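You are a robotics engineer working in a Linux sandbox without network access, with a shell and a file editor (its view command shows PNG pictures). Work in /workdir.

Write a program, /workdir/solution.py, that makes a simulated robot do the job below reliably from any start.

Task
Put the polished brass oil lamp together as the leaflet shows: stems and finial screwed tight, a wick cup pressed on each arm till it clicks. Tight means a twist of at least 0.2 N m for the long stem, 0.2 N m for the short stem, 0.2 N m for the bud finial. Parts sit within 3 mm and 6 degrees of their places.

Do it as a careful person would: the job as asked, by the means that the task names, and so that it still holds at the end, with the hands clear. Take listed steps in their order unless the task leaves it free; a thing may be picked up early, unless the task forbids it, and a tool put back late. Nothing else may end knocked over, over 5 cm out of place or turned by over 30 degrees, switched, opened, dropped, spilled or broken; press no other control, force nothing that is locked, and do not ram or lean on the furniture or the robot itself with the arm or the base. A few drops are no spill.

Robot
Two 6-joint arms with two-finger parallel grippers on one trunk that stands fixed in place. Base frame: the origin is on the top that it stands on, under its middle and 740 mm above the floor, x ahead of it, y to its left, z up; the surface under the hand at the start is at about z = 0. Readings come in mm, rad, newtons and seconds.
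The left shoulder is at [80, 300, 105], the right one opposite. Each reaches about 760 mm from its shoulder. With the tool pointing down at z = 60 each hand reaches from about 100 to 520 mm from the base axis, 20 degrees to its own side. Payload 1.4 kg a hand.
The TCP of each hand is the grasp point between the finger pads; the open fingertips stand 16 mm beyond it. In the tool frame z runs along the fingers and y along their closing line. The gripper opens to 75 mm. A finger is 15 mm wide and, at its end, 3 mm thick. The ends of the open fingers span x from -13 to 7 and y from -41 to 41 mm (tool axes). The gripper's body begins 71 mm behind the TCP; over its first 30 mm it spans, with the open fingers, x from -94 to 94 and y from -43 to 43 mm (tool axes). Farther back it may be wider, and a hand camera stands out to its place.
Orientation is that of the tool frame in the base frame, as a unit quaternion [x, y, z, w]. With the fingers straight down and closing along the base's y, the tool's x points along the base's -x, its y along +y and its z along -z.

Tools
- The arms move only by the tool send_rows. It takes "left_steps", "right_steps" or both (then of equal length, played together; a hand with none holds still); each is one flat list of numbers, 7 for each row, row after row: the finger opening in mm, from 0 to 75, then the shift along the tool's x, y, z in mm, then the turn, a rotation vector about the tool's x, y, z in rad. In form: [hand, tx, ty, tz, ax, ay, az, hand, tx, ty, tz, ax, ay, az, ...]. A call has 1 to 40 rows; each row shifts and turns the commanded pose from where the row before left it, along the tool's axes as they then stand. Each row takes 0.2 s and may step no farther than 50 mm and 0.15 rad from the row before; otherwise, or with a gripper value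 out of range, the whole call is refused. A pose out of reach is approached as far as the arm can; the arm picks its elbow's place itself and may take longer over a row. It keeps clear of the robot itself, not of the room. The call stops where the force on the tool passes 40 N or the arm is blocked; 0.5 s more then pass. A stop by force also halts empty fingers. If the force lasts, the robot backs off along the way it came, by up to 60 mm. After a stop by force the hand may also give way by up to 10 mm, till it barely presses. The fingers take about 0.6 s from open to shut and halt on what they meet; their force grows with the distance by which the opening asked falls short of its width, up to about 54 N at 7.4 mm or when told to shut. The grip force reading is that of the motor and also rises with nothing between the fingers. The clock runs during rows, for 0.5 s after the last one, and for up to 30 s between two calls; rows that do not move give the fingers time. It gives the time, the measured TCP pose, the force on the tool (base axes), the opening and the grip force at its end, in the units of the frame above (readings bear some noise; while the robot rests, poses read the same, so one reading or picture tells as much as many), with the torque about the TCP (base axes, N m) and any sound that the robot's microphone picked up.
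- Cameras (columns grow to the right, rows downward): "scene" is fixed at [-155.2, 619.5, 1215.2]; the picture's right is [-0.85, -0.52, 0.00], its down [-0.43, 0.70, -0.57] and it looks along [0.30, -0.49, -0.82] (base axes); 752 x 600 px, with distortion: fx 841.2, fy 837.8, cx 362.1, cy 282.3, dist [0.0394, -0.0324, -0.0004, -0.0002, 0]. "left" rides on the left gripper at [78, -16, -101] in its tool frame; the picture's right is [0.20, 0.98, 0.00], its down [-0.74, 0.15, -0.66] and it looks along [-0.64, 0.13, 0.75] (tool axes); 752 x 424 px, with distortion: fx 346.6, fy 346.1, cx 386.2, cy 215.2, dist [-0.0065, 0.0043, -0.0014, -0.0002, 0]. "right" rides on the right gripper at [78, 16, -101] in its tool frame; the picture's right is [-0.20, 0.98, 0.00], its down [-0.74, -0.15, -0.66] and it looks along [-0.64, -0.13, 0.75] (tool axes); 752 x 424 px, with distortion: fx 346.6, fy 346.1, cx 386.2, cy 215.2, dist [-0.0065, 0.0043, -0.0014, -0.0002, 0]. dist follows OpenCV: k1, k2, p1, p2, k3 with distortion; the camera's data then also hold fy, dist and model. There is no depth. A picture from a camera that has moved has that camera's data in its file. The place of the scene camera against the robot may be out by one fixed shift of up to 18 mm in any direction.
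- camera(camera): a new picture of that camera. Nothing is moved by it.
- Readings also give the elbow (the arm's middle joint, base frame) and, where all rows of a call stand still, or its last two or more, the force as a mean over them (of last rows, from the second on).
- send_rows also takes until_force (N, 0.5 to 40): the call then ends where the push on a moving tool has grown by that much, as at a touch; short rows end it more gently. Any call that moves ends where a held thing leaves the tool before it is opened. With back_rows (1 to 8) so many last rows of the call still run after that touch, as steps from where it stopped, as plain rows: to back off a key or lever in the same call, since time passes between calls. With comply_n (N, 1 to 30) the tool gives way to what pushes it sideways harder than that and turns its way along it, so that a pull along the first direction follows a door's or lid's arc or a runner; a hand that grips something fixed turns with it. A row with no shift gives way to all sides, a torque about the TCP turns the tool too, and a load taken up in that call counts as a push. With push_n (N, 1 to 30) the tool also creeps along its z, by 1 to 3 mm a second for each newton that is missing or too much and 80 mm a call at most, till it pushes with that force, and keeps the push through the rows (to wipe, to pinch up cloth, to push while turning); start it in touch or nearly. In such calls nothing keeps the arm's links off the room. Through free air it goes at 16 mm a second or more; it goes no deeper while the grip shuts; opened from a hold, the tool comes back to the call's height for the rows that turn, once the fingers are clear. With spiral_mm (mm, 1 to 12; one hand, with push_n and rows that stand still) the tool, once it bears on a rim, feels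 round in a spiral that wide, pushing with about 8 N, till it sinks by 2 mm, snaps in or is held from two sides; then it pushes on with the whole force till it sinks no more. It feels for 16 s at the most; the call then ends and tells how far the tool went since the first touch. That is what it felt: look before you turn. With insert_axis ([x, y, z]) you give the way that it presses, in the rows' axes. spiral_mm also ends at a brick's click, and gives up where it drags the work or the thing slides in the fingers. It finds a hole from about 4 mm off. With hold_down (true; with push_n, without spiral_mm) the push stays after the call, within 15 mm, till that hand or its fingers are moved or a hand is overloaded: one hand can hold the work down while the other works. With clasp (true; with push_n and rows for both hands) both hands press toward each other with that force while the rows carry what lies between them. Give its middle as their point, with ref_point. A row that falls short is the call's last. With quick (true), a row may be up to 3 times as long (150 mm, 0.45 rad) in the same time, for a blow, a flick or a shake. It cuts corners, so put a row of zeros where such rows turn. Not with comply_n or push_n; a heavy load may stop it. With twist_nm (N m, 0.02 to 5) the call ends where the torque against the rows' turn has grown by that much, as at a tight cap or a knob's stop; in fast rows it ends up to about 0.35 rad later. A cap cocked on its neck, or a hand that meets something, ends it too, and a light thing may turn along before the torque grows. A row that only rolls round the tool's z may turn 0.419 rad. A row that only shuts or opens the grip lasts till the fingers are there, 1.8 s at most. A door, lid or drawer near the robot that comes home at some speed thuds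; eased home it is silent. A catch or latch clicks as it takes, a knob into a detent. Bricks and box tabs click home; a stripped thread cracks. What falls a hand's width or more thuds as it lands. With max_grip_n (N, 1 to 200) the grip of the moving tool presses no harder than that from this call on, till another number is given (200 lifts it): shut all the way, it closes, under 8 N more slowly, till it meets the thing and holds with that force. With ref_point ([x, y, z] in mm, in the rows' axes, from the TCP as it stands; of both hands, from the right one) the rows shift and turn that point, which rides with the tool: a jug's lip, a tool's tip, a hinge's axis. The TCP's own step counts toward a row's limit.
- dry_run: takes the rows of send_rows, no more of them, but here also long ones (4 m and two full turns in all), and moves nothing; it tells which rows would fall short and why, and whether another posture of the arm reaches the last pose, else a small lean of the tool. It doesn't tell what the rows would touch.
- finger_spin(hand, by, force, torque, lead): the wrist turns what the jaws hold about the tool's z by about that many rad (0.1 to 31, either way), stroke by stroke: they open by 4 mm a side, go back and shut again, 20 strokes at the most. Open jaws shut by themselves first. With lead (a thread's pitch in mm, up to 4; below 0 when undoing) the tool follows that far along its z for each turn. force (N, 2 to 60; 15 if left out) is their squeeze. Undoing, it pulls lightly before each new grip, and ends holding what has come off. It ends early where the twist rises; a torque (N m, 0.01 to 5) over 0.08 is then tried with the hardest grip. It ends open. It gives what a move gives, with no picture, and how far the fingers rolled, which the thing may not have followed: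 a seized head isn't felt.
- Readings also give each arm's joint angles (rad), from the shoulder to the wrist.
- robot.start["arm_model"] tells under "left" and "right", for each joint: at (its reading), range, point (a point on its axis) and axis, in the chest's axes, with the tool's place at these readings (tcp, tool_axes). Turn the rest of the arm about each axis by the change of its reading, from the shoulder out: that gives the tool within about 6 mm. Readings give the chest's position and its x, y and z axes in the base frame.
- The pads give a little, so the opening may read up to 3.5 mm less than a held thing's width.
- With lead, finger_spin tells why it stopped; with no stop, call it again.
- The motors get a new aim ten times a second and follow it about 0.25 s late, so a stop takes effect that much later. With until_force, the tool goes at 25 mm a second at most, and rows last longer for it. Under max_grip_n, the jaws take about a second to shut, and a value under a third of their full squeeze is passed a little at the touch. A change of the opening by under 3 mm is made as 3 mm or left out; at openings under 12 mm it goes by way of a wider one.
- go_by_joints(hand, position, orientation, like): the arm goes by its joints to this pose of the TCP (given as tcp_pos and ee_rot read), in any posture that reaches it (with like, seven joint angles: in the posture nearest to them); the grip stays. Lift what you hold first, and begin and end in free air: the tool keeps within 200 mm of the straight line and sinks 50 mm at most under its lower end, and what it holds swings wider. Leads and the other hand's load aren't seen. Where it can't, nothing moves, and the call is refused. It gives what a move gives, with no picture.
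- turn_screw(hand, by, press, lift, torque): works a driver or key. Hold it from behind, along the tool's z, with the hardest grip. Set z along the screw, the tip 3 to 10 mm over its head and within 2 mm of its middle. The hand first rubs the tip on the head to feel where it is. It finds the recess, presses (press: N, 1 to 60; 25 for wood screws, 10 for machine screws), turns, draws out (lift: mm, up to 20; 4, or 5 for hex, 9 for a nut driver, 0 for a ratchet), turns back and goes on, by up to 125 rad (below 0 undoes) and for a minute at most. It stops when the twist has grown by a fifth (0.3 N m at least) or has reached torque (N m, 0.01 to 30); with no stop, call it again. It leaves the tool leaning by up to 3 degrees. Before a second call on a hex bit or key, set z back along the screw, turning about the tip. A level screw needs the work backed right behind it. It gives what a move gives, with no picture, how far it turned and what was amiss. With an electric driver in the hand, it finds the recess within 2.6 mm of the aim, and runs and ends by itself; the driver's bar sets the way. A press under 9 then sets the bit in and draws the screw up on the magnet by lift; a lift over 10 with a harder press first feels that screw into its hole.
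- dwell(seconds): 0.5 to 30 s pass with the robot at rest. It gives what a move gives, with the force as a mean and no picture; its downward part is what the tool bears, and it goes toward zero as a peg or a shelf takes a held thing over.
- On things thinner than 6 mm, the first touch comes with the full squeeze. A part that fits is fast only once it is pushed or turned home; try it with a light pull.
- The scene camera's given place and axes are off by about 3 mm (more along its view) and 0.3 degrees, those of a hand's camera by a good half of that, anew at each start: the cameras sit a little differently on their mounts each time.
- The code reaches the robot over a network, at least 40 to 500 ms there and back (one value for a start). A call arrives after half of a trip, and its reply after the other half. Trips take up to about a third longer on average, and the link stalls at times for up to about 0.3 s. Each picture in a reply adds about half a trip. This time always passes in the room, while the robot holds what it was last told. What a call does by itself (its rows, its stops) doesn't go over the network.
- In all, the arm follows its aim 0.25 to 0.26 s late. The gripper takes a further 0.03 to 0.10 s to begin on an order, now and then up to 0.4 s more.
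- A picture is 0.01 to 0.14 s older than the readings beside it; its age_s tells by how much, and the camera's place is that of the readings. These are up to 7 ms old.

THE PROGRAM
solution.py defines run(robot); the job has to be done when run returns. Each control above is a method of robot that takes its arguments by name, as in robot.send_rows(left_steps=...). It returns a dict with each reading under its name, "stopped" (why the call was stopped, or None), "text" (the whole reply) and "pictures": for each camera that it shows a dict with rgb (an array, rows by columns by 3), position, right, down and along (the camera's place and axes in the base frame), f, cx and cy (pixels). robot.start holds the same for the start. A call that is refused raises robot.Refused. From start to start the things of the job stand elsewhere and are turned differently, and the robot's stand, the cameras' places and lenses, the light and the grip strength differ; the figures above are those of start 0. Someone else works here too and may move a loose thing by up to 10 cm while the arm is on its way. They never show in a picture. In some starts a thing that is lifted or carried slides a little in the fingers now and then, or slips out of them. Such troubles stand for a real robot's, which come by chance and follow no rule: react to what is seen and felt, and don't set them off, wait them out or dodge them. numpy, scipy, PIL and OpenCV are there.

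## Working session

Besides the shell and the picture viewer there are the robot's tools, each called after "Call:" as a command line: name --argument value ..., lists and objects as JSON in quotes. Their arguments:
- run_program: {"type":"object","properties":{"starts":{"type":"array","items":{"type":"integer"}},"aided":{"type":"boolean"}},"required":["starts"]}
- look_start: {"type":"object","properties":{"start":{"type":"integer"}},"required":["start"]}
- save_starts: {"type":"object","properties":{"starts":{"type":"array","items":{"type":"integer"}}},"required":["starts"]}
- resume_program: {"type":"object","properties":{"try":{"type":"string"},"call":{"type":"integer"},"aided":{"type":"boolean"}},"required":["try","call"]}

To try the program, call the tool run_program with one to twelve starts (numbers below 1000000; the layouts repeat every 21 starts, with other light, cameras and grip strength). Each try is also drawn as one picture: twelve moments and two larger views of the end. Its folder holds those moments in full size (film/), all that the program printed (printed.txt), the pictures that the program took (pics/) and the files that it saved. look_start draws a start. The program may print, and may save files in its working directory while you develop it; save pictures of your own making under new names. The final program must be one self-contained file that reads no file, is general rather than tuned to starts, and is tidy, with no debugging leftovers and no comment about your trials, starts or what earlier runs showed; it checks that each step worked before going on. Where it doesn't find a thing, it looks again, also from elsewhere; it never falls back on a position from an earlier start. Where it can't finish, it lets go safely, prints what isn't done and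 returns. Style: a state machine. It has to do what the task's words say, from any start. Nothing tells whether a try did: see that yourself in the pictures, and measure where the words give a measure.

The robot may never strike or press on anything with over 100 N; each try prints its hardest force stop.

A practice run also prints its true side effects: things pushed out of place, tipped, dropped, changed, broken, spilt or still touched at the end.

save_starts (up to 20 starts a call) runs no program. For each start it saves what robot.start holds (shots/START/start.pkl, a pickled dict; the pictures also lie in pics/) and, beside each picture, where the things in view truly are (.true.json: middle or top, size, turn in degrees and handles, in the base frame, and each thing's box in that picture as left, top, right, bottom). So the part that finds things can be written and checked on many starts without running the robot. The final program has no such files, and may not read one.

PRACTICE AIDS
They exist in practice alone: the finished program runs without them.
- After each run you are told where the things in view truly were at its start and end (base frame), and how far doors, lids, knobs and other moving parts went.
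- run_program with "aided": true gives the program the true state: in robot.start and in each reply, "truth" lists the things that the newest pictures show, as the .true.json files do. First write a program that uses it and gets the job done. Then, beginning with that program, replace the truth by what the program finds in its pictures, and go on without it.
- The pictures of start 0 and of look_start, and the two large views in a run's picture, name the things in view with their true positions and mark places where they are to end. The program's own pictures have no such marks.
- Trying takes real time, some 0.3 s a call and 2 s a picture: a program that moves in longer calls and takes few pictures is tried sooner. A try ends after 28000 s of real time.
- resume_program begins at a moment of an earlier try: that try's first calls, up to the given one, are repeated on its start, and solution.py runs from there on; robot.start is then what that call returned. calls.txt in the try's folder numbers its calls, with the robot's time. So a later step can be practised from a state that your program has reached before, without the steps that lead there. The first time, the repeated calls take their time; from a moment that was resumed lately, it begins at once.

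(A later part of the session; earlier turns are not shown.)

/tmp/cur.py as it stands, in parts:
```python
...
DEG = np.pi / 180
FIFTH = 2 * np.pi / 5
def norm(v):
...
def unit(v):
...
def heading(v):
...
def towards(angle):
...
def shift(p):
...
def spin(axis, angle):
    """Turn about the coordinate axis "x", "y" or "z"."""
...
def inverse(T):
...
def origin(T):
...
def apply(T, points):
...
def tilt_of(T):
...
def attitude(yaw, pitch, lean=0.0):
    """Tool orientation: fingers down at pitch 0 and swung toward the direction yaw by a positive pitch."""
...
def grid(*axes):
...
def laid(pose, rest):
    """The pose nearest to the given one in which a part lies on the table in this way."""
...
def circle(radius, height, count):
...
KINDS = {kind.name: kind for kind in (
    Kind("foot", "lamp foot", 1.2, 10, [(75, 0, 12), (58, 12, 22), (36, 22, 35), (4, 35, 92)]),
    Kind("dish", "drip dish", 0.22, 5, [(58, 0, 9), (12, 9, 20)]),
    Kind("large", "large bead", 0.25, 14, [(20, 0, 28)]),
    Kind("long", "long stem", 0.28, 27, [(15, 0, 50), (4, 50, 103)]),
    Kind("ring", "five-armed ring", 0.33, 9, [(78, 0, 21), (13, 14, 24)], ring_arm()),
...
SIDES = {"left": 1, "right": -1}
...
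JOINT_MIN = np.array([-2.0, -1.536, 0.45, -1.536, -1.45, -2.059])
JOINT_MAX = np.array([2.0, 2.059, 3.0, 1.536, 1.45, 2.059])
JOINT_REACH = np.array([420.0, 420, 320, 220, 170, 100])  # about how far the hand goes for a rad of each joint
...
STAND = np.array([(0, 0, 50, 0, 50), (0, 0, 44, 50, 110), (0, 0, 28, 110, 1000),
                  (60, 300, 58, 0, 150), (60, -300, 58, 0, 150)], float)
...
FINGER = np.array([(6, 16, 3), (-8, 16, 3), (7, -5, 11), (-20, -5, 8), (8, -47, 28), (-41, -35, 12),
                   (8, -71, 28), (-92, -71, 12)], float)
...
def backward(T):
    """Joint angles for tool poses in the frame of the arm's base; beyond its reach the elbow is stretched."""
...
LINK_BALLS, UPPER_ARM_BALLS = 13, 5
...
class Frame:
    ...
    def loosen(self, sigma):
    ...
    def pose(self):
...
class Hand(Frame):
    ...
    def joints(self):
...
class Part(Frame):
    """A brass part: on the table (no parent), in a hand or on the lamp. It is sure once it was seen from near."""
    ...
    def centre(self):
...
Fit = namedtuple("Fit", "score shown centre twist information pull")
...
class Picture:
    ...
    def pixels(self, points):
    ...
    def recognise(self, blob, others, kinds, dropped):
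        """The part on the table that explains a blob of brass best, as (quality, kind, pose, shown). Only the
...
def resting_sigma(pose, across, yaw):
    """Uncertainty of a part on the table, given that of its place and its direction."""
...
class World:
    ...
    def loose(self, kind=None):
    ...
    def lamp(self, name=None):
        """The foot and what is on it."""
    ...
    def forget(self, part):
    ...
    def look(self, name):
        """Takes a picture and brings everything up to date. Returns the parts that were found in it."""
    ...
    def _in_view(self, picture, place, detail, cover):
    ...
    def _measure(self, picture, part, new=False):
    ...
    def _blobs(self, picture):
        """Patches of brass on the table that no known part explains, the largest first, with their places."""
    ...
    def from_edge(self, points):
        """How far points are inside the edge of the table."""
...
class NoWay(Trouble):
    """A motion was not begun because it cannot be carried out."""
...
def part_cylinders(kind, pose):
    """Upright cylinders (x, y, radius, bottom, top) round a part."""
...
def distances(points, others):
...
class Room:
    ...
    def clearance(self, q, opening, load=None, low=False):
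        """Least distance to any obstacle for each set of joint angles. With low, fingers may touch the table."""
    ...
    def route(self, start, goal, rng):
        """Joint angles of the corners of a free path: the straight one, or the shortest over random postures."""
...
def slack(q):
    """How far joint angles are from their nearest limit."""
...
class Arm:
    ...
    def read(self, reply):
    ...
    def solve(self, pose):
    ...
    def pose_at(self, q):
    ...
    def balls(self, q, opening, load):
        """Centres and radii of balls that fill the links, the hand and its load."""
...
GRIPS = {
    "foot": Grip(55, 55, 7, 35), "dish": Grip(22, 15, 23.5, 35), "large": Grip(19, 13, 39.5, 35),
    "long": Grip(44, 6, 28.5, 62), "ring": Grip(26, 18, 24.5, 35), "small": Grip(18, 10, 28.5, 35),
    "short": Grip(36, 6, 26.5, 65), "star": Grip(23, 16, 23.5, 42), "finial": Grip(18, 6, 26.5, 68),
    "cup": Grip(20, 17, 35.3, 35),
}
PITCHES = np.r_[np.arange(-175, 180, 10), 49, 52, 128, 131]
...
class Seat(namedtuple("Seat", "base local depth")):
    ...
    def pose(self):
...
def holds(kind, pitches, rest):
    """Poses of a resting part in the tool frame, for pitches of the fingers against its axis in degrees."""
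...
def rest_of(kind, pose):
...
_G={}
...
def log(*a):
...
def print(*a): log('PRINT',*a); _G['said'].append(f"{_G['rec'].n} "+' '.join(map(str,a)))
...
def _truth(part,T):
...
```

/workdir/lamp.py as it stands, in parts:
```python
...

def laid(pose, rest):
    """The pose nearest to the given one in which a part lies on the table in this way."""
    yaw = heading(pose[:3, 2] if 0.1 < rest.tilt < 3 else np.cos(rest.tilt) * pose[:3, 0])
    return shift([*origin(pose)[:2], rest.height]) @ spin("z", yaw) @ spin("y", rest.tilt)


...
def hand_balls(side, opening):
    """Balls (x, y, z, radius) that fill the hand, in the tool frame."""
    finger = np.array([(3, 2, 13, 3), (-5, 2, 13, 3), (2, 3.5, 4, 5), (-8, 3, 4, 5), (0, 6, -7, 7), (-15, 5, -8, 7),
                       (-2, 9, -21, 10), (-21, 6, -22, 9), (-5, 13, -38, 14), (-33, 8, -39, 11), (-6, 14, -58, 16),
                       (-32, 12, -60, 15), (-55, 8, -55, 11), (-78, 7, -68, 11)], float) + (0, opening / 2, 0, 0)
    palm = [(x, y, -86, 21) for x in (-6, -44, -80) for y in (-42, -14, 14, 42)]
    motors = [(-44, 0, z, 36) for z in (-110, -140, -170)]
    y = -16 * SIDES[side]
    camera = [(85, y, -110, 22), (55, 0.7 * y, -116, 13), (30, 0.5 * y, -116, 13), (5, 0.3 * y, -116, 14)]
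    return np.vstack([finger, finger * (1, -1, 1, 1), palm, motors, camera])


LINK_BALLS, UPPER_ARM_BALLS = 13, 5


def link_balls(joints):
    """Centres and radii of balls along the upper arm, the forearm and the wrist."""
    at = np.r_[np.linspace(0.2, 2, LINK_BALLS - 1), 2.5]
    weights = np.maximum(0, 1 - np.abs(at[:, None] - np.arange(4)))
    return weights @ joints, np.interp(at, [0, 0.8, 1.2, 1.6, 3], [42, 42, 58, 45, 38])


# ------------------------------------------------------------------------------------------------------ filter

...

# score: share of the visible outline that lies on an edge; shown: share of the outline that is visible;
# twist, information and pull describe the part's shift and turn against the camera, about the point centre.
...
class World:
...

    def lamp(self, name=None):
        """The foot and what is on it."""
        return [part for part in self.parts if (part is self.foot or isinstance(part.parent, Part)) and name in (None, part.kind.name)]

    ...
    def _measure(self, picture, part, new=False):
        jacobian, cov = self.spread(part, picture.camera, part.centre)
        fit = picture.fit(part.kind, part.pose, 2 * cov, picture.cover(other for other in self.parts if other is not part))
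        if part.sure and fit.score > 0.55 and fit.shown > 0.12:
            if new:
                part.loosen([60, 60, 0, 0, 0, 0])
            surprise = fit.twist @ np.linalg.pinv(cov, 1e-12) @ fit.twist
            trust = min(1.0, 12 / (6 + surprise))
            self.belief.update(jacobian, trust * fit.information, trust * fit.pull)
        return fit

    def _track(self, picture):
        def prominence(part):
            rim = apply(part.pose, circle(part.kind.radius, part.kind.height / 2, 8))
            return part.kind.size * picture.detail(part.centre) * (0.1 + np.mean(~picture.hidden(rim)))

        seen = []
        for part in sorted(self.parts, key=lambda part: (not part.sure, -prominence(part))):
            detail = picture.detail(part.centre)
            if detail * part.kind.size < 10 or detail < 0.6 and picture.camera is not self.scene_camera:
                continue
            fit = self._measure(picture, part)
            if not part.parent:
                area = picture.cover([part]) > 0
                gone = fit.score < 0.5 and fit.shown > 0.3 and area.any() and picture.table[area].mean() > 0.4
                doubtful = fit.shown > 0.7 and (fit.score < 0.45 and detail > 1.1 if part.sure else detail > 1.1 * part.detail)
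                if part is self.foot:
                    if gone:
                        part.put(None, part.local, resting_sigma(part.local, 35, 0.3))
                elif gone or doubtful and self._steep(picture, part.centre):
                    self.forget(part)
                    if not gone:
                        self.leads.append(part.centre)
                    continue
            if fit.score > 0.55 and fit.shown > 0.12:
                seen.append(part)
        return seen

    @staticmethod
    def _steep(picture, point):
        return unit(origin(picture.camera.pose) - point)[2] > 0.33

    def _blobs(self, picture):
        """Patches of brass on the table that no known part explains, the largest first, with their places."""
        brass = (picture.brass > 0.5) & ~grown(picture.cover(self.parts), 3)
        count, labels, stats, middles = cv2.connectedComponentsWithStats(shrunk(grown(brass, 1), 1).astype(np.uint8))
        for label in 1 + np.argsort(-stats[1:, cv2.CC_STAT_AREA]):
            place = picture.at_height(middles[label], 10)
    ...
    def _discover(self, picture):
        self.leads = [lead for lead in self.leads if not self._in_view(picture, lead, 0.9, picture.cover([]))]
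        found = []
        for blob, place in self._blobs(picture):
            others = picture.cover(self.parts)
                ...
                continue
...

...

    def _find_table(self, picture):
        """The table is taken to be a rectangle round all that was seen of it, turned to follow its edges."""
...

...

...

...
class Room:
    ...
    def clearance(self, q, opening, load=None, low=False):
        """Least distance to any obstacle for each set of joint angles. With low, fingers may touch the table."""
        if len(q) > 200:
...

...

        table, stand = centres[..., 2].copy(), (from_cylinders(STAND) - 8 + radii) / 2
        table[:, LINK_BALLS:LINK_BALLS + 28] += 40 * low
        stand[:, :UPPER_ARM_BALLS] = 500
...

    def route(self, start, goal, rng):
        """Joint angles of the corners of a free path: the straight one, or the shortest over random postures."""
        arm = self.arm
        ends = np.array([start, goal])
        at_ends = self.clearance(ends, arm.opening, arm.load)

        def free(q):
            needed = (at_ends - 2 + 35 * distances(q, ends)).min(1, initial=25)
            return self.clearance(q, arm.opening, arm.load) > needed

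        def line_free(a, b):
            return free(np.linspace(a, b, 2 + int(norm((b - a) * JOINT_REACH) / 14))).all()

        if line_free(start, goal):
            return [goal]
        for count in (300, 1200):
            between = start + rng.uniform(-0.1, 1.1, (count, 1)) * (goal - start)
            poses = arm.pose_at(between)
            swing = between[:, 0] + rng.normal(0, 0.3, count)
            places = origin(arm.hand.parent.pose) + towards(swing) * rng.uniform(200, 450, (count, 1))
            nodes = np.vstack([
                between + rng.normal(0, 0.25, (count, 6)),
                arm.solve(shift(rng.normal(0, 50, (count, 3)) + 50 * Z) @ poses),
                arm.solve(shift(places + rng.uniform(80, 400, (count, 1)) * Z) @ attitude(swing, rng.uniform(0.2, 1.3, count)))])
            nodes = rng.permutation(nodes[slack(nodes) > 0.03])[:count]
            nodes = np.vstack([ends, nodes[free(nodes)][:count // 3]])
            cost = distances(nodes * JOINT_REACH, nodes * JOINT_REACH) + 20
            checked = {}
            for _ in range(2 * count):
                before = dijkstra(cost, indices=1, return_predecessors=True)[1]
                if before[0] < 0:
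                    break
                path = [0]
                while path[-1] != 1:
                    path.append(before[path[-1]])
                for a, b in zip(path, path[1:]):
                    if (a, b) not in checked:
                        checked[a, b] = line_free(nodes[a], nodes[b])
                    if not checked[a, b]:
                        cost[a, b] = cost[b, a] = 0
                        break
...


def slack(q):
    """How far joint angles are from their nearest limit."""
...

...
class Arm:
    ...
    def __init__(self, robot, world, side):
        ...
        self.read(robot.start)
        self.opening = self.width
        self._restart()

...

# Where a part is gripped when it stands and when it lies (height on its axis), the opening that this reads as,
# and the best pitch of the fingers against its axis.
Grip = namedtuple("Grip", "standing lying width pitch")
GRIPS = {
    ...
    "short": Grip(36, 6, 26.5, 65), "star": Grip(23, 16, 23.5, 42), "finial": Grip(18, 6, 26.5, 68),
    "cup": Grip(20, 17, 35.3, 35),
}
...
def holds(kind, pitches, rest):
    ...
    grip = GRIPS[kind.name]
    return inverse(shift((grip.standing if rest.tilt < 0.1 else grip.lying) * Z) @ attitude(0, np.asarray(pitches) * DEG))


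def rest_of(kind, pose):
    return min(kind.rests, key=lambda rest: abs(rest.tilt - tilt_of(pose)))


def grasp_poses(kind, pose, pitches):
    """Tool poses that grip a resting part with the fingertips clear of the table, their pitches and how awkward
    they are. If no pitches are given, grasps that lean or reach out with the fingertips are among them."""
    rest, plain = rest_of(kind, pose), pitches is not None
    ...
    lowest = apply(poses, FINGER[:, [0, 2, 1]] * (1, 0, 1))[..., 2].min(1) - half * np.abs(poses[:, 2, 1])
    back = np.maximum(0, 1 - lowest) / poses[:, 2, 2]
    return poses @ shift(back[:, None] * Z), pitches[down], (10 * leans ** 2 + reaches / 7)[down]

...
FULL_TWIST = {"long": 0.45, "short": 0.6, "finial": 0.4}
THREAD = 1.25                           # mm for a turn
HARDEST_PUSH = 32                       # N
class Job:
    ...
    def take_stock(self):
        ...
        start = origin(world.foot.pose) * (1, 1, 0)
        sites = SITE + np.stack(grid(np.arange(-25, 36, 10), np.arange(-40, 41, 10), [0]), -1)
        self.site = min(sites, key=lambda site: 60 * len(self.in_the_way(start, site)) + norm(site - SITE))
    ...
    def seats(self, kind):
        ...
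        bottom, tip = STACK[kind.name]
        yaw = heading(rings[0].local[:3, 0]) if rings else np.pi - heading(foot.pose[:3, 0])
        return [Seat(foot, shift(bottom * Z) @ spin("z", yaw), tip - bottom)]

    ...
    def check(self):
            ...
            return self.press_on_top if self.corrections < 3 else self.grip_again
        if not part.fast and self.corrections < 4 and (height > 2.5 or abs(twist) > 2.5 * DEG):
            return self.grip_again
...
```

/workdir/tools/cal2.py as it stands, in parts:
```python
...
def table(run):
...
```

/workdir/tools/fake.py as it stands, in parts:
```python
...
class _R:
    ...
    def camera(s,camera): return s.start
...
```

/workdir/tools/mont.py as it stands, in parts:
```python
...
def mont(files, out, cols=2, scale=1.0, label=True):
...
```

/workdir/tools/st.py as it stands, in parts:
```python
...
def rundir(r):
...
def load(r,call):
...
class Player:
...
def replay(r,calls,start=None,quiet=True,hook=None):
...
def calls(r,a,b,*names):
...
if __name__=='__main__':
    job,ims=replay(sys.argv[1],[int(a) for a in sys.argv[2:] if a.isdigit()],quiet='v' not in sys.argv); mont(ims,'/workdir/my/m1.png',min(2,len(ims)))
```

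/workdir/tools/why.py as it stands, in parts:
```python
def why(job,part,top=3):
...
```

```bash
cd /workdir
tools/tr 30.10 1192 1210 f | cut -c1-160; tools/tr 30.10 1365 1396 f | cut -c1-170; tools/py <<'E'
calls('30.10',1201,1206,'cup')
calls('30.10',1376,1392,'cup','foot')
E
```

```text
1192 look r n=3 | finial 0.91/0.8 err [-5.7 5.1 -0.5] tilt 0/0 | foot 0.00/0.0 err [-5.5 4.7 -0.3] tilt 0/0
1192 check finial [0.2 -0.2 -0.8] 0.00 True foot:172 ring:42 star:41 long:110 short:-139 finial:-133
1192 STATE choose t=
1192 STATE pick cup t=
1192 grasp cup [232.9 -119.2 10.5] right 35 0.93 True lean 0.00
1196 look r n=5 | cup 0.94/1.0 err [-5.1 4.9 -0.5] tilt 0/0 | foot 0.52/0.5 err [-5.4 4.7 -0.3] tilt 0/0
1198 look r n=4 | cup 0.82/0.9 err [-5.1 4.9 -0.5] tilt 0/0 | foot 0.41/0.4 err [-5.4 4.8 -0.3] tilt 0/0
1200 look r n=3 | cup 0.91/0.7 err [-5.1 4.9 -0.5] tilt 0/0 | foot 0.21/0.2 err [-5.5 4.8 -0.3] tilt 0/0
1204 look r n=4 | cup 1.00/0.3 err [-5. 5.1 -1.2] tilt 0/0 | foot 0.48/0.3 err [-5.4 4.7 -0.3] tilt 0/0
1204 STATE fit cup t=
1204 fit cost 0.94
1205 REPLY stopped in row 4 (right hand): the held thing left the tool None
1205 PRINT fit: the wick cup slipped out of the fingers
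1205 STATE recover cup t=2083.2
1207 STATE choose t=2085.3
1207 STATE pick cup t=2085.3
1207 grasp cup [249.2 -338.4 10.6] right 35 0.76 True lean -0.00
1210 look r n=2 | cup 0.93/1.0 err [-4.7 4.6 -0.3] tilt 0/0 | foot 0.00/0.0 err [-5.4 4.7 -0.3] tilt 0/0
1365 press 0 [3. -1.7 2.7] [-0.4 0.7 1. ] snap
1367 STATE step_back cup t=2305.2
1368 STATE check cup t=2306.2
1369 look r n=9 | cup 0.81/0.6 err [-6.8 4.8 -0.7] tilt 0/0 | foot 1.00/0.1 err [-5.8 4.6 -0.2] tilt 0/0
1370 look l n=11 | cup 0.89/0.5 err [-6.8 4.9 -0.9] tilt 0/0 | foot 0.00/0.0 err [-5.9 4.7 -0.2] tilt 0/0
1370 check cup [-0.3 0.4 0.3] 0.00 True foot:172 ring:42 star:41 long:110 short:-139 finial:-133
1370 STATE choose t=
1374 look s n=4 | foot 0.00/0.0 err [-5.8 4.5 -0.2] tilt 0/0
1377 look r n=2 +cup -cup? | foot 0.66/0.2 err [-5.8 4.6 -0.2] tilt 0/0
1377 STATE pick cup t=
1377 indirect 8.95 []
1377 grasp cup [251.1 -96.4 10.6] right 135 4.71 False lean 0.00
1381 look r n=2 | cup 0.86/1.0 err [-5.3 3.9 -0.3] tilt 180/180 | foot 0.93/0.1 err [-5.7 4.7 -0.2] tilt 0/0
1383 look r n=1 | cup 0.82/1.0 err [-5.5 4. -0.3] tilt 180/180 | foot 0.95/0.1 err [-5.7 4.7 -0.2] tilt 0/0
1385 PRINT pick: the fingers did not get round the wick cup
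1385 STATE recover cup t=2338.6
1387 STATE choose cup t=2341.0
1387 STATE pick cup t=2341.0
1387 indirect 8.97 []
1387 grasp cup [250.5 -97. 10.7] right 135 4.73 False lean -0.00
1391 REPLY stopped in row 5 (right hand): the arm was blocked (forearm on something outside) None
1392 PRINT pick: stopped in row 5 (right hand): the arm was blocked (forearm on something outside)
1392 STATE recover cup t=2365.2
1393 STATE choose cup t=2366.0
1393 STATE pick cup t=2366.0
1393 indirect 9.60 []
1393 grasp cup [250.5 -97. 10.7] right 135 5.35 False lean 0.00
1394 REPLY stopped in row 8 (right hand): the arm was blocked (forearm on something outside) None
1395 PRINT pick: stopped in row 8 (right hand): the arm was blocked (forearm on something outside)
1395 STATE recover cup t=2373.1
1396 STATE choose cup t=2373.9
1396 STATE pick cup t=2373.9
1396 indirect 9.60 []
1396 grasp cup [250.5 -97. 10.7] right 135 5.35 False lean 0.00
1201 r 1 0.64 -0.31 2.56 0.38 -0.37 -0.58 F 1 -1 1 w 57.1 cup 238,-124,0 y129 t0
1202 r 1 0.64 -0.31 2.57 0.38 -0.37 -0.59 F 0 0 1 w 35.0 cup 238,-124,0 y129 t0
1203 r 4 0.59 -0.42 2.46 0.61 -0.40 -0.63 F -1 2 -3 w 35.0 cup 234,-134,41 y129 t0
1205 r 5 0.58 -0.36 2.11 0.85 -0.35 -0.54 F -3 0 -2 w 0.0
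1206 r 1 0.58 -0.36 2.11 0.85 -0.35 -0.54 F -1 0 0 w 0.0
1376 r 13 1.13 -0.37 2.42 0.90 0.16 0.74 F 1 0 2 w 48.5 foot 304,-1,0 y172 t0
1378 r 8 0.85 -0.42 2.41 0.90 0.09 1.04 F -1 0 -1 w 74.4 foot 304,-1,0 y172 t0
1379 r 17 0.20 -0.10 2.38 0.96 -0.73 1.37 F 1 0 1 w 74.4 foot 304,-1,0 y172 t0
1380 r 3 0.13 0.11 2.33 0.84 -0.76 1.36 F -2 1 0 w 74.4 foot 304,-1,0 y172 t0 cup 256,-101,0 y-157 t180
1382 r 1 0.13 0.15 2.35 0.79 -0.77 1.36 F 0 0 0 w 57.6 foot 304,-1,0 y172 t0 cup 256,-101,0 y-157 t180
1384 r 6 0.17 0.19 2.39 0.65 -0.77 1.43 F 0 -6 13 w 57.6 foot 304,-1,0 y172 t0 cup 256,-101,0 y-157 t180
1385 r 1 0.17 0.19 2.39 0.65 -0.77 1.43 F 0 -11 22 w 57.6 foot 304,-1,0 y172 t0 cup 256,-101,0 y-157 t180
1386 r 1 0.16 0.19 2.39 0.66 -0.77 1.43 F -1 0 0 w 57.6 foot 304,-1,0 y172 t0 cup 256,-101,0 y-157 t180
1387 r 4 0.11 0.11 2.29 0.90 -0.77 1.35 F 1 1 -1 w 57.6 foot 304,-1,0 y172 t0 cup 256,-101,0 y-157 t180
1388 r 21 0.26 -0.04 2.10 0.92 -0.28 0.07 F -2 1 -2 w 57.6 foot 304,-1,0 y172 t0
1389 r 14 0.46 0.07 2.09 1.06 0.17 -0.67 F 0 0 -1 w 57.6 foot 304,-1,0 y172 t0
1390 r 20 0.87 0.04 2.33 1.15 0.86 -1.49 F 4 -3 1 w 57.6 foot 288,1,0 y158 t0
1391 r 8 1.04 0.06 2.34 1.10 0.84 -1.47 F -1 2 0 w 57.6 foot 261,5,0 y131 t0
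1392 r 3 0.98 0.06 2.33 1.15 0.85 -1.48 F -2 3 0 w 57.6 foot 265,-4,0 y140 t0
```

```bash
cd /workdir && cat >> tools/why.py <<'E'
def near(job,arm,q,opening,without=(),top=2):
    w=job.world; names=[]; cyl=[]
    for p in w.parts:
        if p not in without and p is not arm.load:
            for c in part_cylinders(p.kind,p.pose): cyl.append(c); names.append(p.kind.name)
    cyl=np.vstack([cyl,STAND]); names+=['stand%d'%i for i in range(len(STAND))]
    c,r=arm.balls(np.array(q),opening,arm.load)
    across=distances(c[:,:2],cyl[:,:2])-cyl[:,2]; up=np.maximum(cyl[:,3]-c[:,2:],c[:,2:]-cyl[:,4])
    g=np.where((across>0)&(up>0),np.hypot(across,up),np.maximum(across,up))-r[:,None]; g[:UPPER_ARM_BALLS,-len(STAND):]=500
    out=[]
    for j in np.argsort(g.min(0))[:top]:
        i=g[:,j].argmin(); out.append('%s %.0f ball%d %s at %s'%(names[j],g[i,j],i,apply(inverse(arm.pose_at(np.array(q))),c[i]).round(),c[i].round()))
    return ' | '.join(out)
def qs(r,n,side):
    d=[d for k,_,d in pickle.load(open(rundir(r)+'/log.pkl','rb')) if d['n']==n and k=='send_rows'][0]
    q=np.array(d[side+'_joint angles'])[[0,1,3,4,5,6]]-(0,0,0,0,np.pi/2,0); q[[0,4,5]]*=-SIDES[side]; return q
E
tools/py <<'E'
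exec(open('/workdir/tools/why.py').read())
job=load('30.10',1387); arm=job.arms[1]
Q={n:qs('30.10',n,'right') for n in (1384,1389,1390,1391)}
print(near(job,arm,Q[1384],57,[job.part]))
for a,b in ((1389,1390),(1390,1391)):
    for s in (0.5,0.7,0.85,1): print(a,s,near(job,arm,Q[a]+s*(Q[b]-Q[a]),57,[job.part]))
E
```

```text
foot 22 ball13 [ 3. 31. 13.] at [286. -94.  20.] | cup 31 ball56 [  85.   16. -110.] at [ 279. -125.  166.]
1389 0.5 cup 38 ball55 [ -44.    0. -170.] at [ 247. -143.  189.] | ring 50 ball55 [ -44.    0. -170.] at [ 247. -143.  189.]
1389 0.7 cup 35 ball55 [ -44.    0. -170.] at [ 226. -134.  180.] | cup 46 ball55 [ -44.    0. -170.] at [ 226. -134.  180.]
1389 0.85 cup 33 ball12 [ -19.   -6. -193.] at [ 219. -123.  206.] | cup 48 ball12 [ -19.   -6. -193.] at [ 219. -123.  206.]
1389 1 cup 36 ball12 [ -16.   -3. -191.] at [ 204. -118.  199.] | ring 49 ball12 [ -16.   -3. -191.] at [ 204. -118.  199.]
1390 0.5 cup 38 ball12 [ -16.   -3. -191.] at [ 188. -106.  195.] | ring 48 ball12 [ -16.   -3. -191.] at [ 188. -106.  195.]
1390 0.7 cup 40 ball12 [ -17.   -3. -191.] at [ 182. -101.  194.] | ring 47 ball41 [ -6. -42. -86.] at [ 264. -138.  127.]
1390 0.85 cup 42 ball12 [ -17.   -3. -191.] at [177. -98. 193.] | ring 43 ball41 [ -6. -42. -86.] at [ 261. -133.  126.]
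1390 1 ring 39 ball41 [ -6. -42. -86.] at [ 256. -127.  124.] | cup 40 ball41 [ -6. -42. -86.] at [ 256. -127.  124.]
```

```bash
cd /workdir && ls runs/030_start10/film | tail -5; tools/py <<'E'
exec(open('/workdir/tools/why.py').read())
job=load('30.10',1387); arm=job.arms[1]; w=job.world
print(origin(w.foot.pose),[c.centre for c in w.lamp('cup')])
for n in (1384,1390,1391,1406):
    q=qs('30.10',n,'right'); c,r=arm.balls(q,57,None); print(n,q*100,'tcp',origin(arm.pose_at(q)),'cam',c[56],'links',c[10],c[11],c[12])
im=cv2.imread('/workdir/runs/030_start10/film.png'); a=im[600:1000,70:570]; cv2.imwrite('/workdir/my/m1.png',np.hstack([cv2.resize(a[20:320,100:450],None,fx=2,fy=2),cv2.resize(im[620:980,640:],(800,450)).repeat(1,0)[np.clip(np.arange(600),0,449)]]))
E
```

```text
07_1068s.png
08_1320s.png
09_1625s.png
10_2216s.png
11_2401s.png
[298.3   3.6   0.3] [array([344. , -46.1, 156.4]), array([231.6,  17.5, 156.3]), array([264.7, -55. , 156.3]), array([290.7,  71.5, 155.7])]
1384 [ 16.6  19.2 238.9  65.4 -77.5 142.9] tcp [ 259.  -113.1   27.6] cam [ 278.6 -125.1  165.6] links [ 273.9 -259.8  217.5] [ 303.3 -254.9  188.9] [ 300.1 -255.6  152.1]
1390 [  87.3    4.5  232.5  115.2   86.  -148.5] tcp [ 293.9 -254.    98.7] cam [ 287.9 -212.7  232.3] links [ 189.4 -134.   255.2] [ 212.1 -107.4  233.3] [ 203.7 -118.4  199. ]
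1391 [ 104.4    6.3  233.7  109.6   83.6 -146.6] tcp [ 282.7 -211.6   87.1] cam [ 269.8 -177.   222.1] links [ 160.5 -112.2  249. ] [178.  -82.8 226. ] [172.  -94.4 191.3]
1406 [  90.1    6.1  231.6  128.1   72.1 -127.2] tcp [ 261.4 -265.6   91.7] cam [ 266.3 -231.   227.2] links [ 187.  -127.6  253.7] [ 208.8 -100.5  231.5] [ 197.9 -115.3  199.4]
```

View /workdir/my/m1.png

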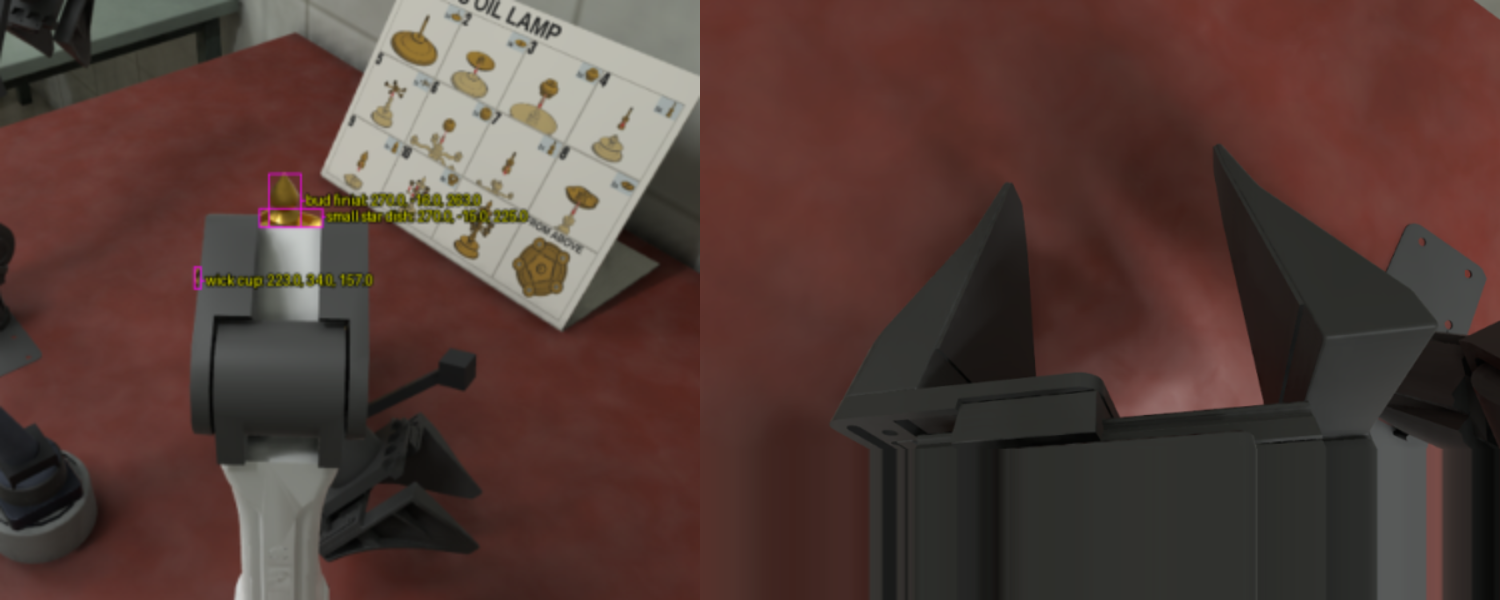

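```bash
cd /workdir && cat > tools/armov.py <<'E'
def overlay(job,pic,arm,zoom=3,half=95):
    c,r=arm.balls(arm.hand.read,arm.width,None); wrist=apply(arm.hand.pose,[-44,0,-150])
    u=pic.pixels(wrist); M=np.array([[zoom,0,-zoom*(u[0]-half)],[0,zoom,-zoom*(u[1]-half)]])
    im=cv2.warpAffine((255*(pic.rgb[:,:,::-1]/255)**0.55).astype(np.uint8),M,(2*half*zoom,)*2,flags=cv2.INTER_CUBIC)
    eye=pic.camera.pose
    for p,rr in zip(c,r):
        if rr>12: cv2.circle(im,tuple((M@np.r_[pic.pixels(p),1]).astype(int)),int(rr*zoom*pic.focal[0]/((p-origin(eye))@eye[:3,2])),(0,255,255),1)
    return im
E
tools/py <<'E'
exec(open('/workdir/tools/armov.py').read())
ims=[]
for r,cs in (('30.10',[1,8,11]),):
    replay(r,cs,start=0,hook=lambda W,p:ims.extend(overlay(_G['job'],p,a,*((2,140) if a.side=='left' else (4,70))) for a in _G['job'].arms))
mont(ims,'/workdir/my/m1.png',3)
E
```

```text
(no output)
```

View /workdir/my/m1.png

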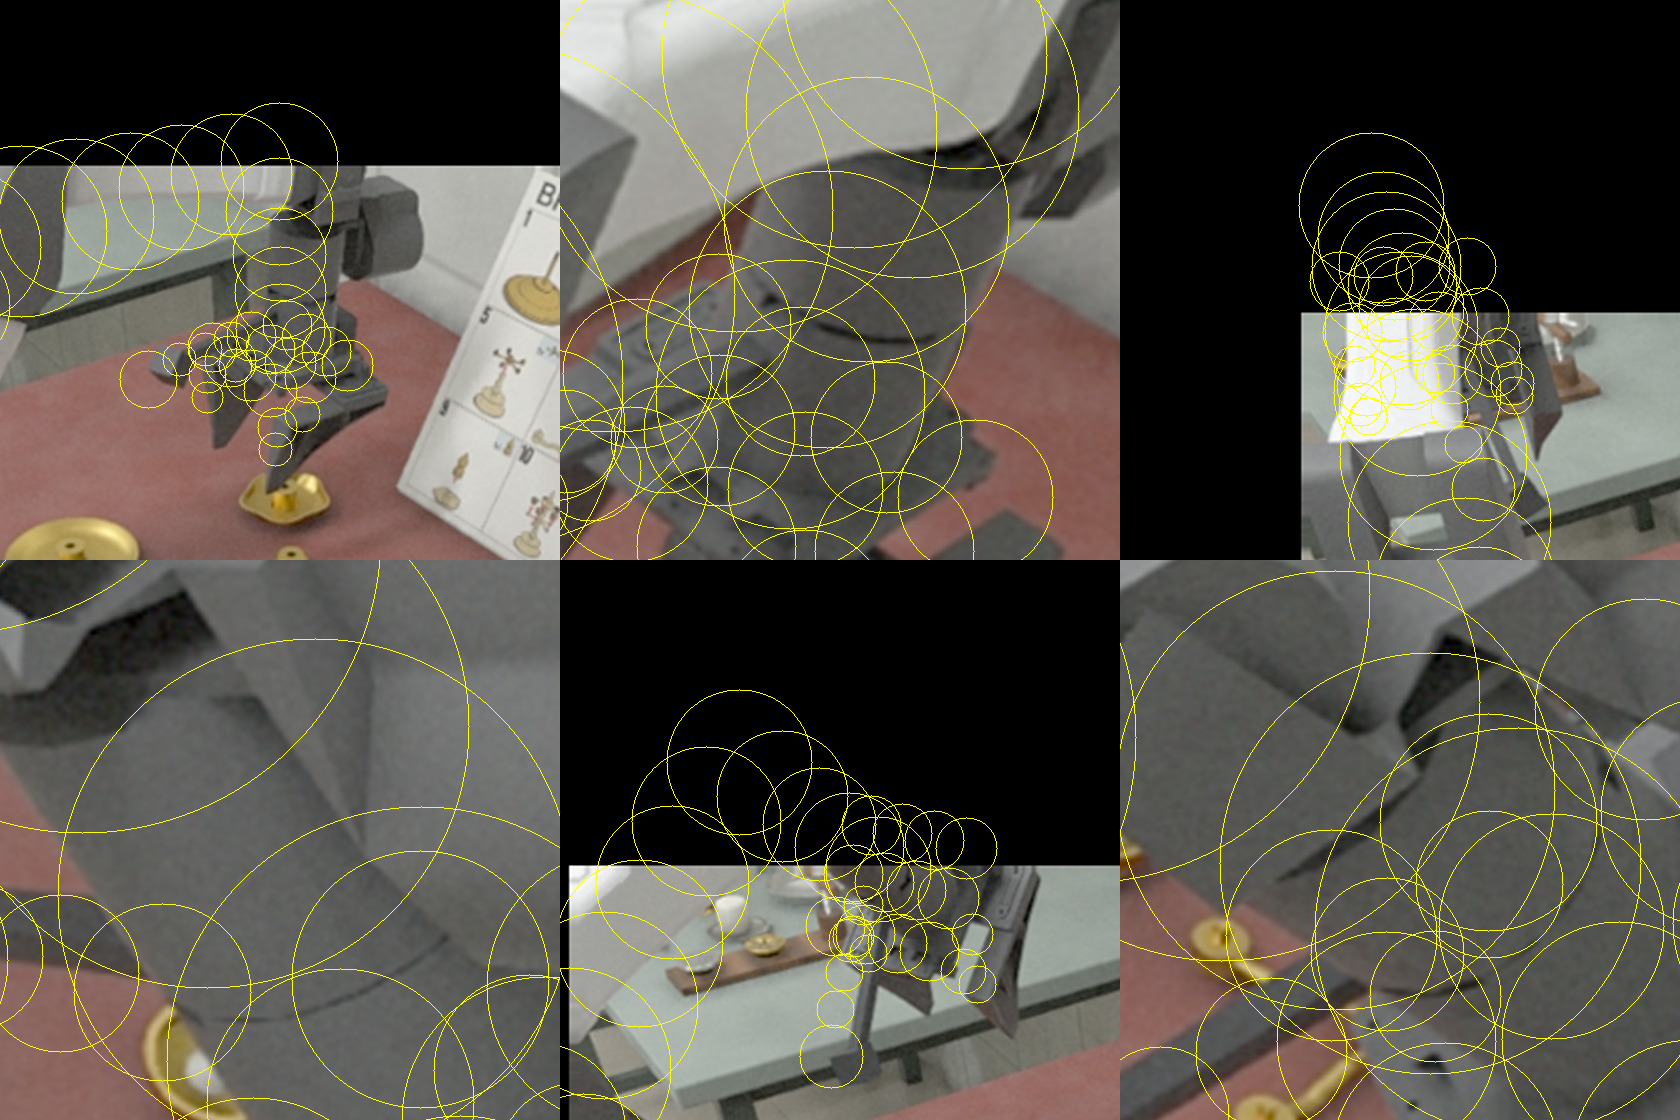

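```bash
cd /workdir && tools/e <<'E'
between('c','''    finger = np.array([(3, 2, 13, 3)''','''    palm = [(x, y, -86, 21)''','''    finger = np.array([(3, 2, 13, 3), (-5, 2, 13, 3), (2, 3.5, 4, 5), (-9, 3, 4, 5), (0, 6, -7, 7), (-18, 4, -8, 7),
                       (-2, 9, -21, 10), (-29, 5, -22, 9), (-5, 13, -38, 14), (-43, 7, -39, 11), (-6, 14, -58, 16),
                       (-32, 12, -58, 15), (-58, 8, -55, 11), (-82, 7, -66, 13)], float) + (0, opening / 2, 0, 0)
''')
sub('c','''    return np.vstack([finger, finger * (1, -1, 1, 1), palm, motors, camera])


LINK_BALLS, UPPER_ARM_BALLS = 13, 5
''','''    return np.vstack([np.c_[finger, finger * (1, -1, 1, 1)].reshape(-1, 4), palm, motors, camera])


LINK_BALLS, UPPER_ARM_BALLS, FINGERTIP_BALLS = 15, 5, 12
''')
between('c','''    """Centres and radii of balls along the upper arm''','''# ------------------------------------------------------------------------------------------------------ filter''','''    """Centres and radii of balls along the upper arm, the forearm, the wrist and the motor that stands out from it."""
    at = np.r_[np.linspace(0.2, 2, LINK_BALLS - 3), 2.5, 2.7, 3]
    centres = np.maximum(0, 1 - np.abs(at[:, None] - np.arange(4))) @ joints
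    outward = unit(np.cross(joints[..., 3:, :] - joints[..., 2:3, :], np.cross(Z, joints[..., :1, :])))
    centres[..., -2:, :] += outward * [[30], [70]]
    return centres, np.interp(at, [0, 0.8, 1.2, 1.6, 2.5, 3], [42, 42, 58, 45, 40, 42])


''')
sub('f','''table[:, LINK_BALLS:LINK_BALLS + 28] += 40 * low''','''table[:, LINK_BALLS:LINK_BALLS + FINGERTIP_BALLS] += 40 * low''')
sub('f','''With low, fingers may touch the table''','''With low, fingertips may touch the table''')
sub('f','''        self.opening = self.width
''','''        self.opening = min(self.width, 75)
''')
between('f','''    def route(self, start, goal, rng):''','''def slack(q):''','''    def route(self, start, goal, rng):
        """Joint angles of the corners of a free path, with as wide a berth as can be had."""
        for berth, tries in ((25, 120), (12, 300), (7, 700)):
            path = Router(self, np.array([start, goal]), berth, rng).search(tries)
            if path:
                return path[1:]
        raise NoWay("there is no free path")


class Router:
    """Grows a tree of free postures from each end of a way until the two meet."""

    def __init__(self, room, ends, berth, rng):
        self.room, self.arm, self.ends, self.berth, self.rng = room, room.arm, ends, berth, rng
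        self.at_ends = room.clearance(ends, self.arm.opening, self.arm.load)

    def free_line(self, a, b):
        """The postures from a toward b as far as they are free, and whether that is all the way."""
        line = np.linspace(a, b, 2 + int(norm((b - a) * JOINT_REACH) / 11))
        for first in range(1, len(line), 16):
            q = line[first:first + 16]
            needed = (self.at_ends - 1.5 + 1.4 * self.berth * distances(q, self.ends)).min(1, initial=self.berth)
            free = self.room.clearance(q, self.arm.opening, self.arm.load) > needed
            if not free.all():
                return line[:first + free.argmin()], False
        return line, True

    def random_posture(self, near):
        arm, rng = self.arm, self.rng
        between = self.ends[0] + rng.uniform(-0.1, 1.1) * (self.ends[1] - self.ends[0])
        swing = between[0] + rng.normal(0, 0.3)
        high = shift(towards(swing) * rng.uniform(200, 450) + rng.uniform(150, 400) * Z) @ attitude(swing, rng.uniform(0.4, 1.3))
        choices = [backward(high), between + rng.normal(0, 0.25, 6), near + rng.normal(0, 50, 6) / JOINT_REACH,
                   arm.solve(shift(rng.normal(0, 45, 3) + 50 * Z) @ arm.pose_at(near))]
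        return np.clip(choices[rng.integers(4)], JOINT_MIN + 0.03, JOINT_MAX - 0.03)

    def search(self, tries):
        if self.free_line(*self.ends)[1]:
            return list(self.ends)
        trees = [[[end]] for end in self.ends]          # for each posture of a tree, the path to it

        def extend(tree, target):
            path = tree[norm((np.array([path[-1] for path in tree]) - target) * JOINT_REACH).argmin()]
            line, reached = self.free_line(path[-1], target)
            if len(line) > 1:
                tree.append(path + [line[-1 if reached else (len(line) * 3) // 4]])
            return len(line) > 1, reached

        for attempt in range(tries):
            tree, other = trees[attempt % 2], trees[1 - attempt % 2]
            if extend(tree, self.random_posture(tree[self.rng.integers(len(tree))][-1]))[0] and extend(other, tree[-1][-1])[1]:
                return self.shortened(trees[0][-1] + trees[1][-1][-2::-1])
        return None

    def shortened(self, path):
        for _ in range(3):
            for i in range(len(path) - 2, 0, -1):
                before, here, after = path[i - 1:i + 2]
                nearer = (before + 3 * here + after) / 5
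                if self.free_line(before, after)[1]:
                    del path[i]
                elif self.free_line(nearer, before)[1] and self.free_line(nearer, after)[1]:
                    path[i] = nearer
        return path


''')
sub('g','''# Where a part is gripped when it stands and when it lies (height on its axis), the opening that this reads as,
# and the best pitch of the fingers against its axis.
Grip = namedtuple("Grip", "standing lying width pitch")''','''# Where a part is gripped when it stands and when it lies (height on its axis), the opening that this reads as,
# the best pitch of the fingers against its axis, and how far out toward the fingertips it is held.
Grip = namedtuple("Grip", "standing lying width pitch reach", defaults=[0])''')
sub('g','''"cup": Grip(20, 17, 35.3, 35),''','''"cup": Grip(21, 17, 35.3, 38, 7),''')
sub('g','''    return inverse(shift((grip.standing if rest.tilt < 0.1 else grip.lying) * Z) @ attitude(0, np.asarray(pitches) * DEG))''','''    point = grip.standing * Z - grip.reach * X if rest.tilt < 0.1 else grip.lying * Z
    return inverse(shift(point) @ attitude(0, np.asarray(pitches) * DEG))''')
between('g','''    they are. If no pitches are given''','''    back = np.maximum''','''    they are. If no pitches are given, grasps that lean or take another place on the part are among them."""
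    grip, rest, plain = GRIPS[kind.name], rest_of(kind, pose), pitches is not None
    if 0.1 < rest.tilt < 3:
        spins, leans, aside = [0, np.pi], np.arange(-32, 33, 8) * DEG, kind.screwed * (grip.standing - grip.lying) * Z
    else:
        spins = sum(grid((np.arange(5) + 0.5) * FIFTH, [-0.15, 0, 0.15])) if kind.name == "ring" else np.arange(24) * 15 * DEG
        leans, aside = [0], (grip.reach - 7) * X
    spins, pitches, leans, moved = grid(spins, pitches, [0], [0]) if plain else grid(spins, PITCHES, leans, range(1 + aside.any()))
    poses = laid(pose, rest) @ spin("z", spins + leans) @ shift(moved[:, None] * aside) @ inverse(holds(kind, pitches, rest))
    down = poses[:, 2, 2] < -np.cos(56 * DEG)
    poses, half = poses[down], grip.width / 2 + 5
    lowest = apply(poses, FINGER[:4, [0, 2, 1]] * (1, 0, 1))[..., 2].min(1) - half * np.abs(poses[:, 2, 1])
''')
sub('g','''(10 * leans ** 2 + reaches / 7)[down]''','''(10 * leans ** 2 + moved * (6 if aside[2] else 1))[down]''')
sub('h','''np.arange(-25, 36, 10), np.arange(-40, 41, 10)''','''np.arange(-30, 21, 10), np.arange(-40, 41, 10)''')
sub('h','''        yaw = heading(rings[0].local[:3, 0]) if rings else np.pi - heading(foot.pose[:3, 0])
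''','''        yaw = heading(rings[0].local[:3, 0]) if rings else np.pi + heading(foot.centre) / 2 - heading(foot.pose[:3, 0])
        yaw += CARRIED_ON.get(kind.name, 0)
''')
sub('h','''THREAD = 1.25 ''','''CARRIED_ON = {"ring": 13 * DEG, "star": 2 * DEG}        # how far tightening what comes above turns these parts
THREAD = 1.25 ''')
sub('h','''abs(twist) > 2.5 * DEG''','''abs(twist) > 2 * DEG''')
E
cat tools/fake.py
```

```text
"a Job filled from the truth of a saved start (exec inside tools/py)"
from layouts import things
class _R:
    class Refused(Exception): pass
    def __init__(s,S): s.start=S
    def camera(s,camera): return s.start
def tpose(t):
    k=KINDS[_NAME[t['name']]]; c=np.array(t['centre'],float)
    if t['tilt']>45:
        r=k.usual_rest; P=spin('z',t['yaw']*DEG)@spin('y',r.tilt); return k,shift((c-P[:3,2]*k.height/2)*(1,1,0)+r.height*Z)@P
    return k,shift(c*(1,1,0))@spin('z',(t['yaw']+18)*DEG)
def fake(n):
    _G['rec']=_Dummy(); _G['out']=io.StringIO(); _G['said']=[]
    S=pickle.load(open(f'/workdir/shots/{n}/start.pkl','rb')); job=_G['job']=Job(_R(S)); W=job.world
    W._discover=lambda p:[]; W.look('scene'); T=things(n)
    if n+21<40: T+=[t for t in things(n+21) if not any(u['name']==t['name'] and norm(np.array(u['centre'])-t['centre'])<20 for u in T)]
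    for t in T:
        if t['name']=='leaflet':
            a=wrap(t['yaw']*DEG+np.pi/2,np.pi); W.leaflet=shift(np.array(t['centre'])*(1,1,0))@spin('z',a)@shift(-96*X); W.leaflet_pixel=W.last_scene.pixels(origin(W.leaflet)); continue
        k,P=tpose(t); p=Part(W.belief,k,P,[1]*6); p.sure=True; W.parts.append(p)
        if k.name=='foot': W.foot=p
    if W.leaflet is None: W.find_leaflet()
    W.take_picture('left'); W.take_picture('right')
    return job
```

```bash
cd /workdir && tools/e <<'E'
between('e','''        seen = []
        for part in sorted(self.parts, key''','''    @staticmethod
    def _steep''','''        seen = []
        for part in sorted(self.sure_parts(), key=prominence, reverse=True):
            detail = picture.detail(part.centre)
            if detail * part.kind.size < 10 or detail < 0.6 and picture.camera is not self.scene_camera:
                continue
            fit = self._measure(picture, part)
            if fit.good:
                seen.append(part)
            elif not part.parent and fit.score < 0.5 and fit.shown > 0.3:
                area = picture.cover([part]) > 0
                gone = area.any() and picture.table[area].mean() > 0.4
                if part is self.foot:
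                    part.loosen(gone * np.array([35, 35, 0, 0, 0, 0.3]))
                elif gone or fit.shown > 0.7 and detail > 1.1 and self._steep(picture, part.centre):
                    self.forget(part)
                    self.leads.append(part.centre)
        return seen

''')
sub('e','''picture.cover(other for other in self.parts if other is not part))
        if part.sure and fit.score > 0.55 and fit.shown > 0.12:''','''picture.cover(other for other in self.parts if other is not part))
        if fit.good:''')
sub('e','''    def lamp(self, name=None):''','''    def sure_parts(self):
        return [part for part in self.parts if part.sure]

    def lamp(self, name=None):''')
between('e','''        self.leads = [lead for lead in self.leads if not self._in_view(picture, lead, 0.9''','''    def _find_table''','''        """Recognises the brass that no sure part explains. Guesses are dropped where this picture shows more."""
        cover = picture.cover(self.sure_parts())
        self.leads = [lead for lead in self.leads if not self._in_view(picture, lead, 0.9, cover)]
        for part in self.loose():
            if not part.sure and self._in_view(picture, part.centre, min(1.1 * part.detail, 1.05), cover):
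                self.forget(part)
        found = []
        for blob, place in self._blobs(picture):
            others = picture.cover(self.parts)
            if others[blob].mean() > 128:
                continue
            fitted = Counter(part.kind.name for part in self.parts if part.parent or part is self.foot)
            kinds = [kind for name, kind in KINDS.items() if fitted[name] < (5 if name == "cup" else 1)]
            quality, kind, pose, shown = picture.recognise(blob, others, kinds, self.dropped)
            likely = quality > 0.72 and shown > 0.4
            sure = (quality > 0.82 and shown > (0.6 if kind.size > 110 or quality > 0.97 else 0.85)
                    and picture.detail(place) * kind.size > (48 if 50 < kind.size < 110 else 38))
            if sure or likely and self._vacant(place, 0):
                found.append(self._add(picture, kind, pose, sure))
            elif self._vacant(place, 10) and all(norm(place - lead) > 40 for lead in self.leads):
                self.leads.append(place)
        return [part for part in found if part in self.parts]

    def _vacant(self, place, margin):
        return all(norm((place - part.centre)[:2]) > part.kind.size / 2 + margin for part in self.parts if not part.parent)

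    def _add(self, picture, kind, pose, sure):
        part = Part(self.belief, kind, laid(pose, rest_of(kind, pose)), resting_sigma(pose, 8, 0.1))
        part.sure, part.detail = sure, picture.detail(part.centre)
        for other in self.loose():
            twin = sure and other.kind is kind and kind.name != "cup"
            overlap = 0.8 * min(kind.radius, other.kind.radius) if other.sure else kind.radius + 8
            if twin or norm((other.centre - part.centre)[:2]) < overlap:
                self.forget(other)
                self.leads.append(other.centre)
        self.parts.append(part)
        self.leads = [lead for lead in self.leads if self._vacant(lead, 10)]
        if sure:
            self._measure(picture, part, new=True)
            if kind.name == "foot":
                self.foot = part
        return part

''')
between('d','''# score: share of the visible outline''','''NO_FIT''','''class Fit(namedtuple("Fit", "score shown centre twist information pull")):
    """score: share of the visible outline that lies on an edge; shown: share of the outline that is visible;
    twist, information and pull describe the part's shift and turn against the camera, about the point centre."""

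    @property
    def good(self):
        return self.score > 0.55 and self.shown > 0.12


''')
sub('g','''def rest_of(kind, pose):
    return min(kind.rests, key=lambda rest: abs(rest.tilt - tilt_of(pose)))


''','')
sub('b','''def laid(pose, rest):''','''def rest_of(kind, pose):
    return min(kind.rests, key=lambda rest: abs(rest.tilt - tilt_of(pose)))


def laid(pose, rest):''')
E
cat > tools/feed.py <<'E'
def feed(r,a,b,verbose=False):
    "perception only: runs the logged pictures of calls a..b through the current code"
    job=load(r,a); P=_G['rec']=Player(r,a,b); job.world.robot=P; _G.pop('onlook',None); _G['out']=sys.stdout if verbose else io.StringIO()
    try:
        while True: job.world.look(next(e[1]['camera'] for e in P.L if e[0]=='camera'))
    except (_Stop,StopIteration): pass
    return job,P
def audit(job,P):
    T=[t for t in P.last.get('truth') or []]; allT={}
    for n,k,d in pickle.load(open(P.dir+'/log.pkl','rb')):
        if d['n']<=P.n:
            for t in d.get('truth') or []: allT[t['name'],tuple(t['centre'])]=t
    out=[]
    for p in job.world.loose():
        u=_truth(p,list(allT.values()))
        if not u or norm(p.centre-u['centre'])>22: out.append(f"WRONG {p.kind.name}{'' if p.sure else '?'} {p.centre[:2]}")
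        elif not p.sure: out.append(f'{p.kind.name}? {p.centre[:2]}')
    return f"{len(job.world.sure_parts())} sure {out} leads {[l[:2].round().tolist() for l in job.world.leads]}"
E
tools/py <<'E'
exec(open('/workdir/tools/feed.py').read())
import re
for s in (1,3,4,5,6,8,9,10,11,20):
    r=f'30.{s}'; b=int([l for l in open(rundir(r)+'/trace.txt') if 'STATE make_room' in l][0].split()[0])
    t=time.time(); job,P=feed(r,0,b); print(s,b,audit(job,P),[round(float(job.world.from_edge(l))) for l in job.world.leads],round(time.time()-t))
E
```

```text
1 37 14 sure [] leads [] [] 8
3 57 14 sure [] leads [] [] 16
4 45 11 sure ['cup? [316.6  98.7]', 'WRONG finial? [290.2 194.4]', 'small? [639.6 361.1]'] leads [[326.0, 184.0]] [390] 11
5 76 14 sure [] leads [] [] 20
6 31 14 sure [] leads [] [] 11
8 64 13 sure ['short? [ 499.7 -224.1]'] leads [[300.0, 904.0]] [-444] 13
9 54 14 sure [] leads [] [] 11
10 62 14 sure [] leads [] [] 21
11 47 14 sure [] leads [] [] 12
20 46 14 sure [] leads [] [] 12
```

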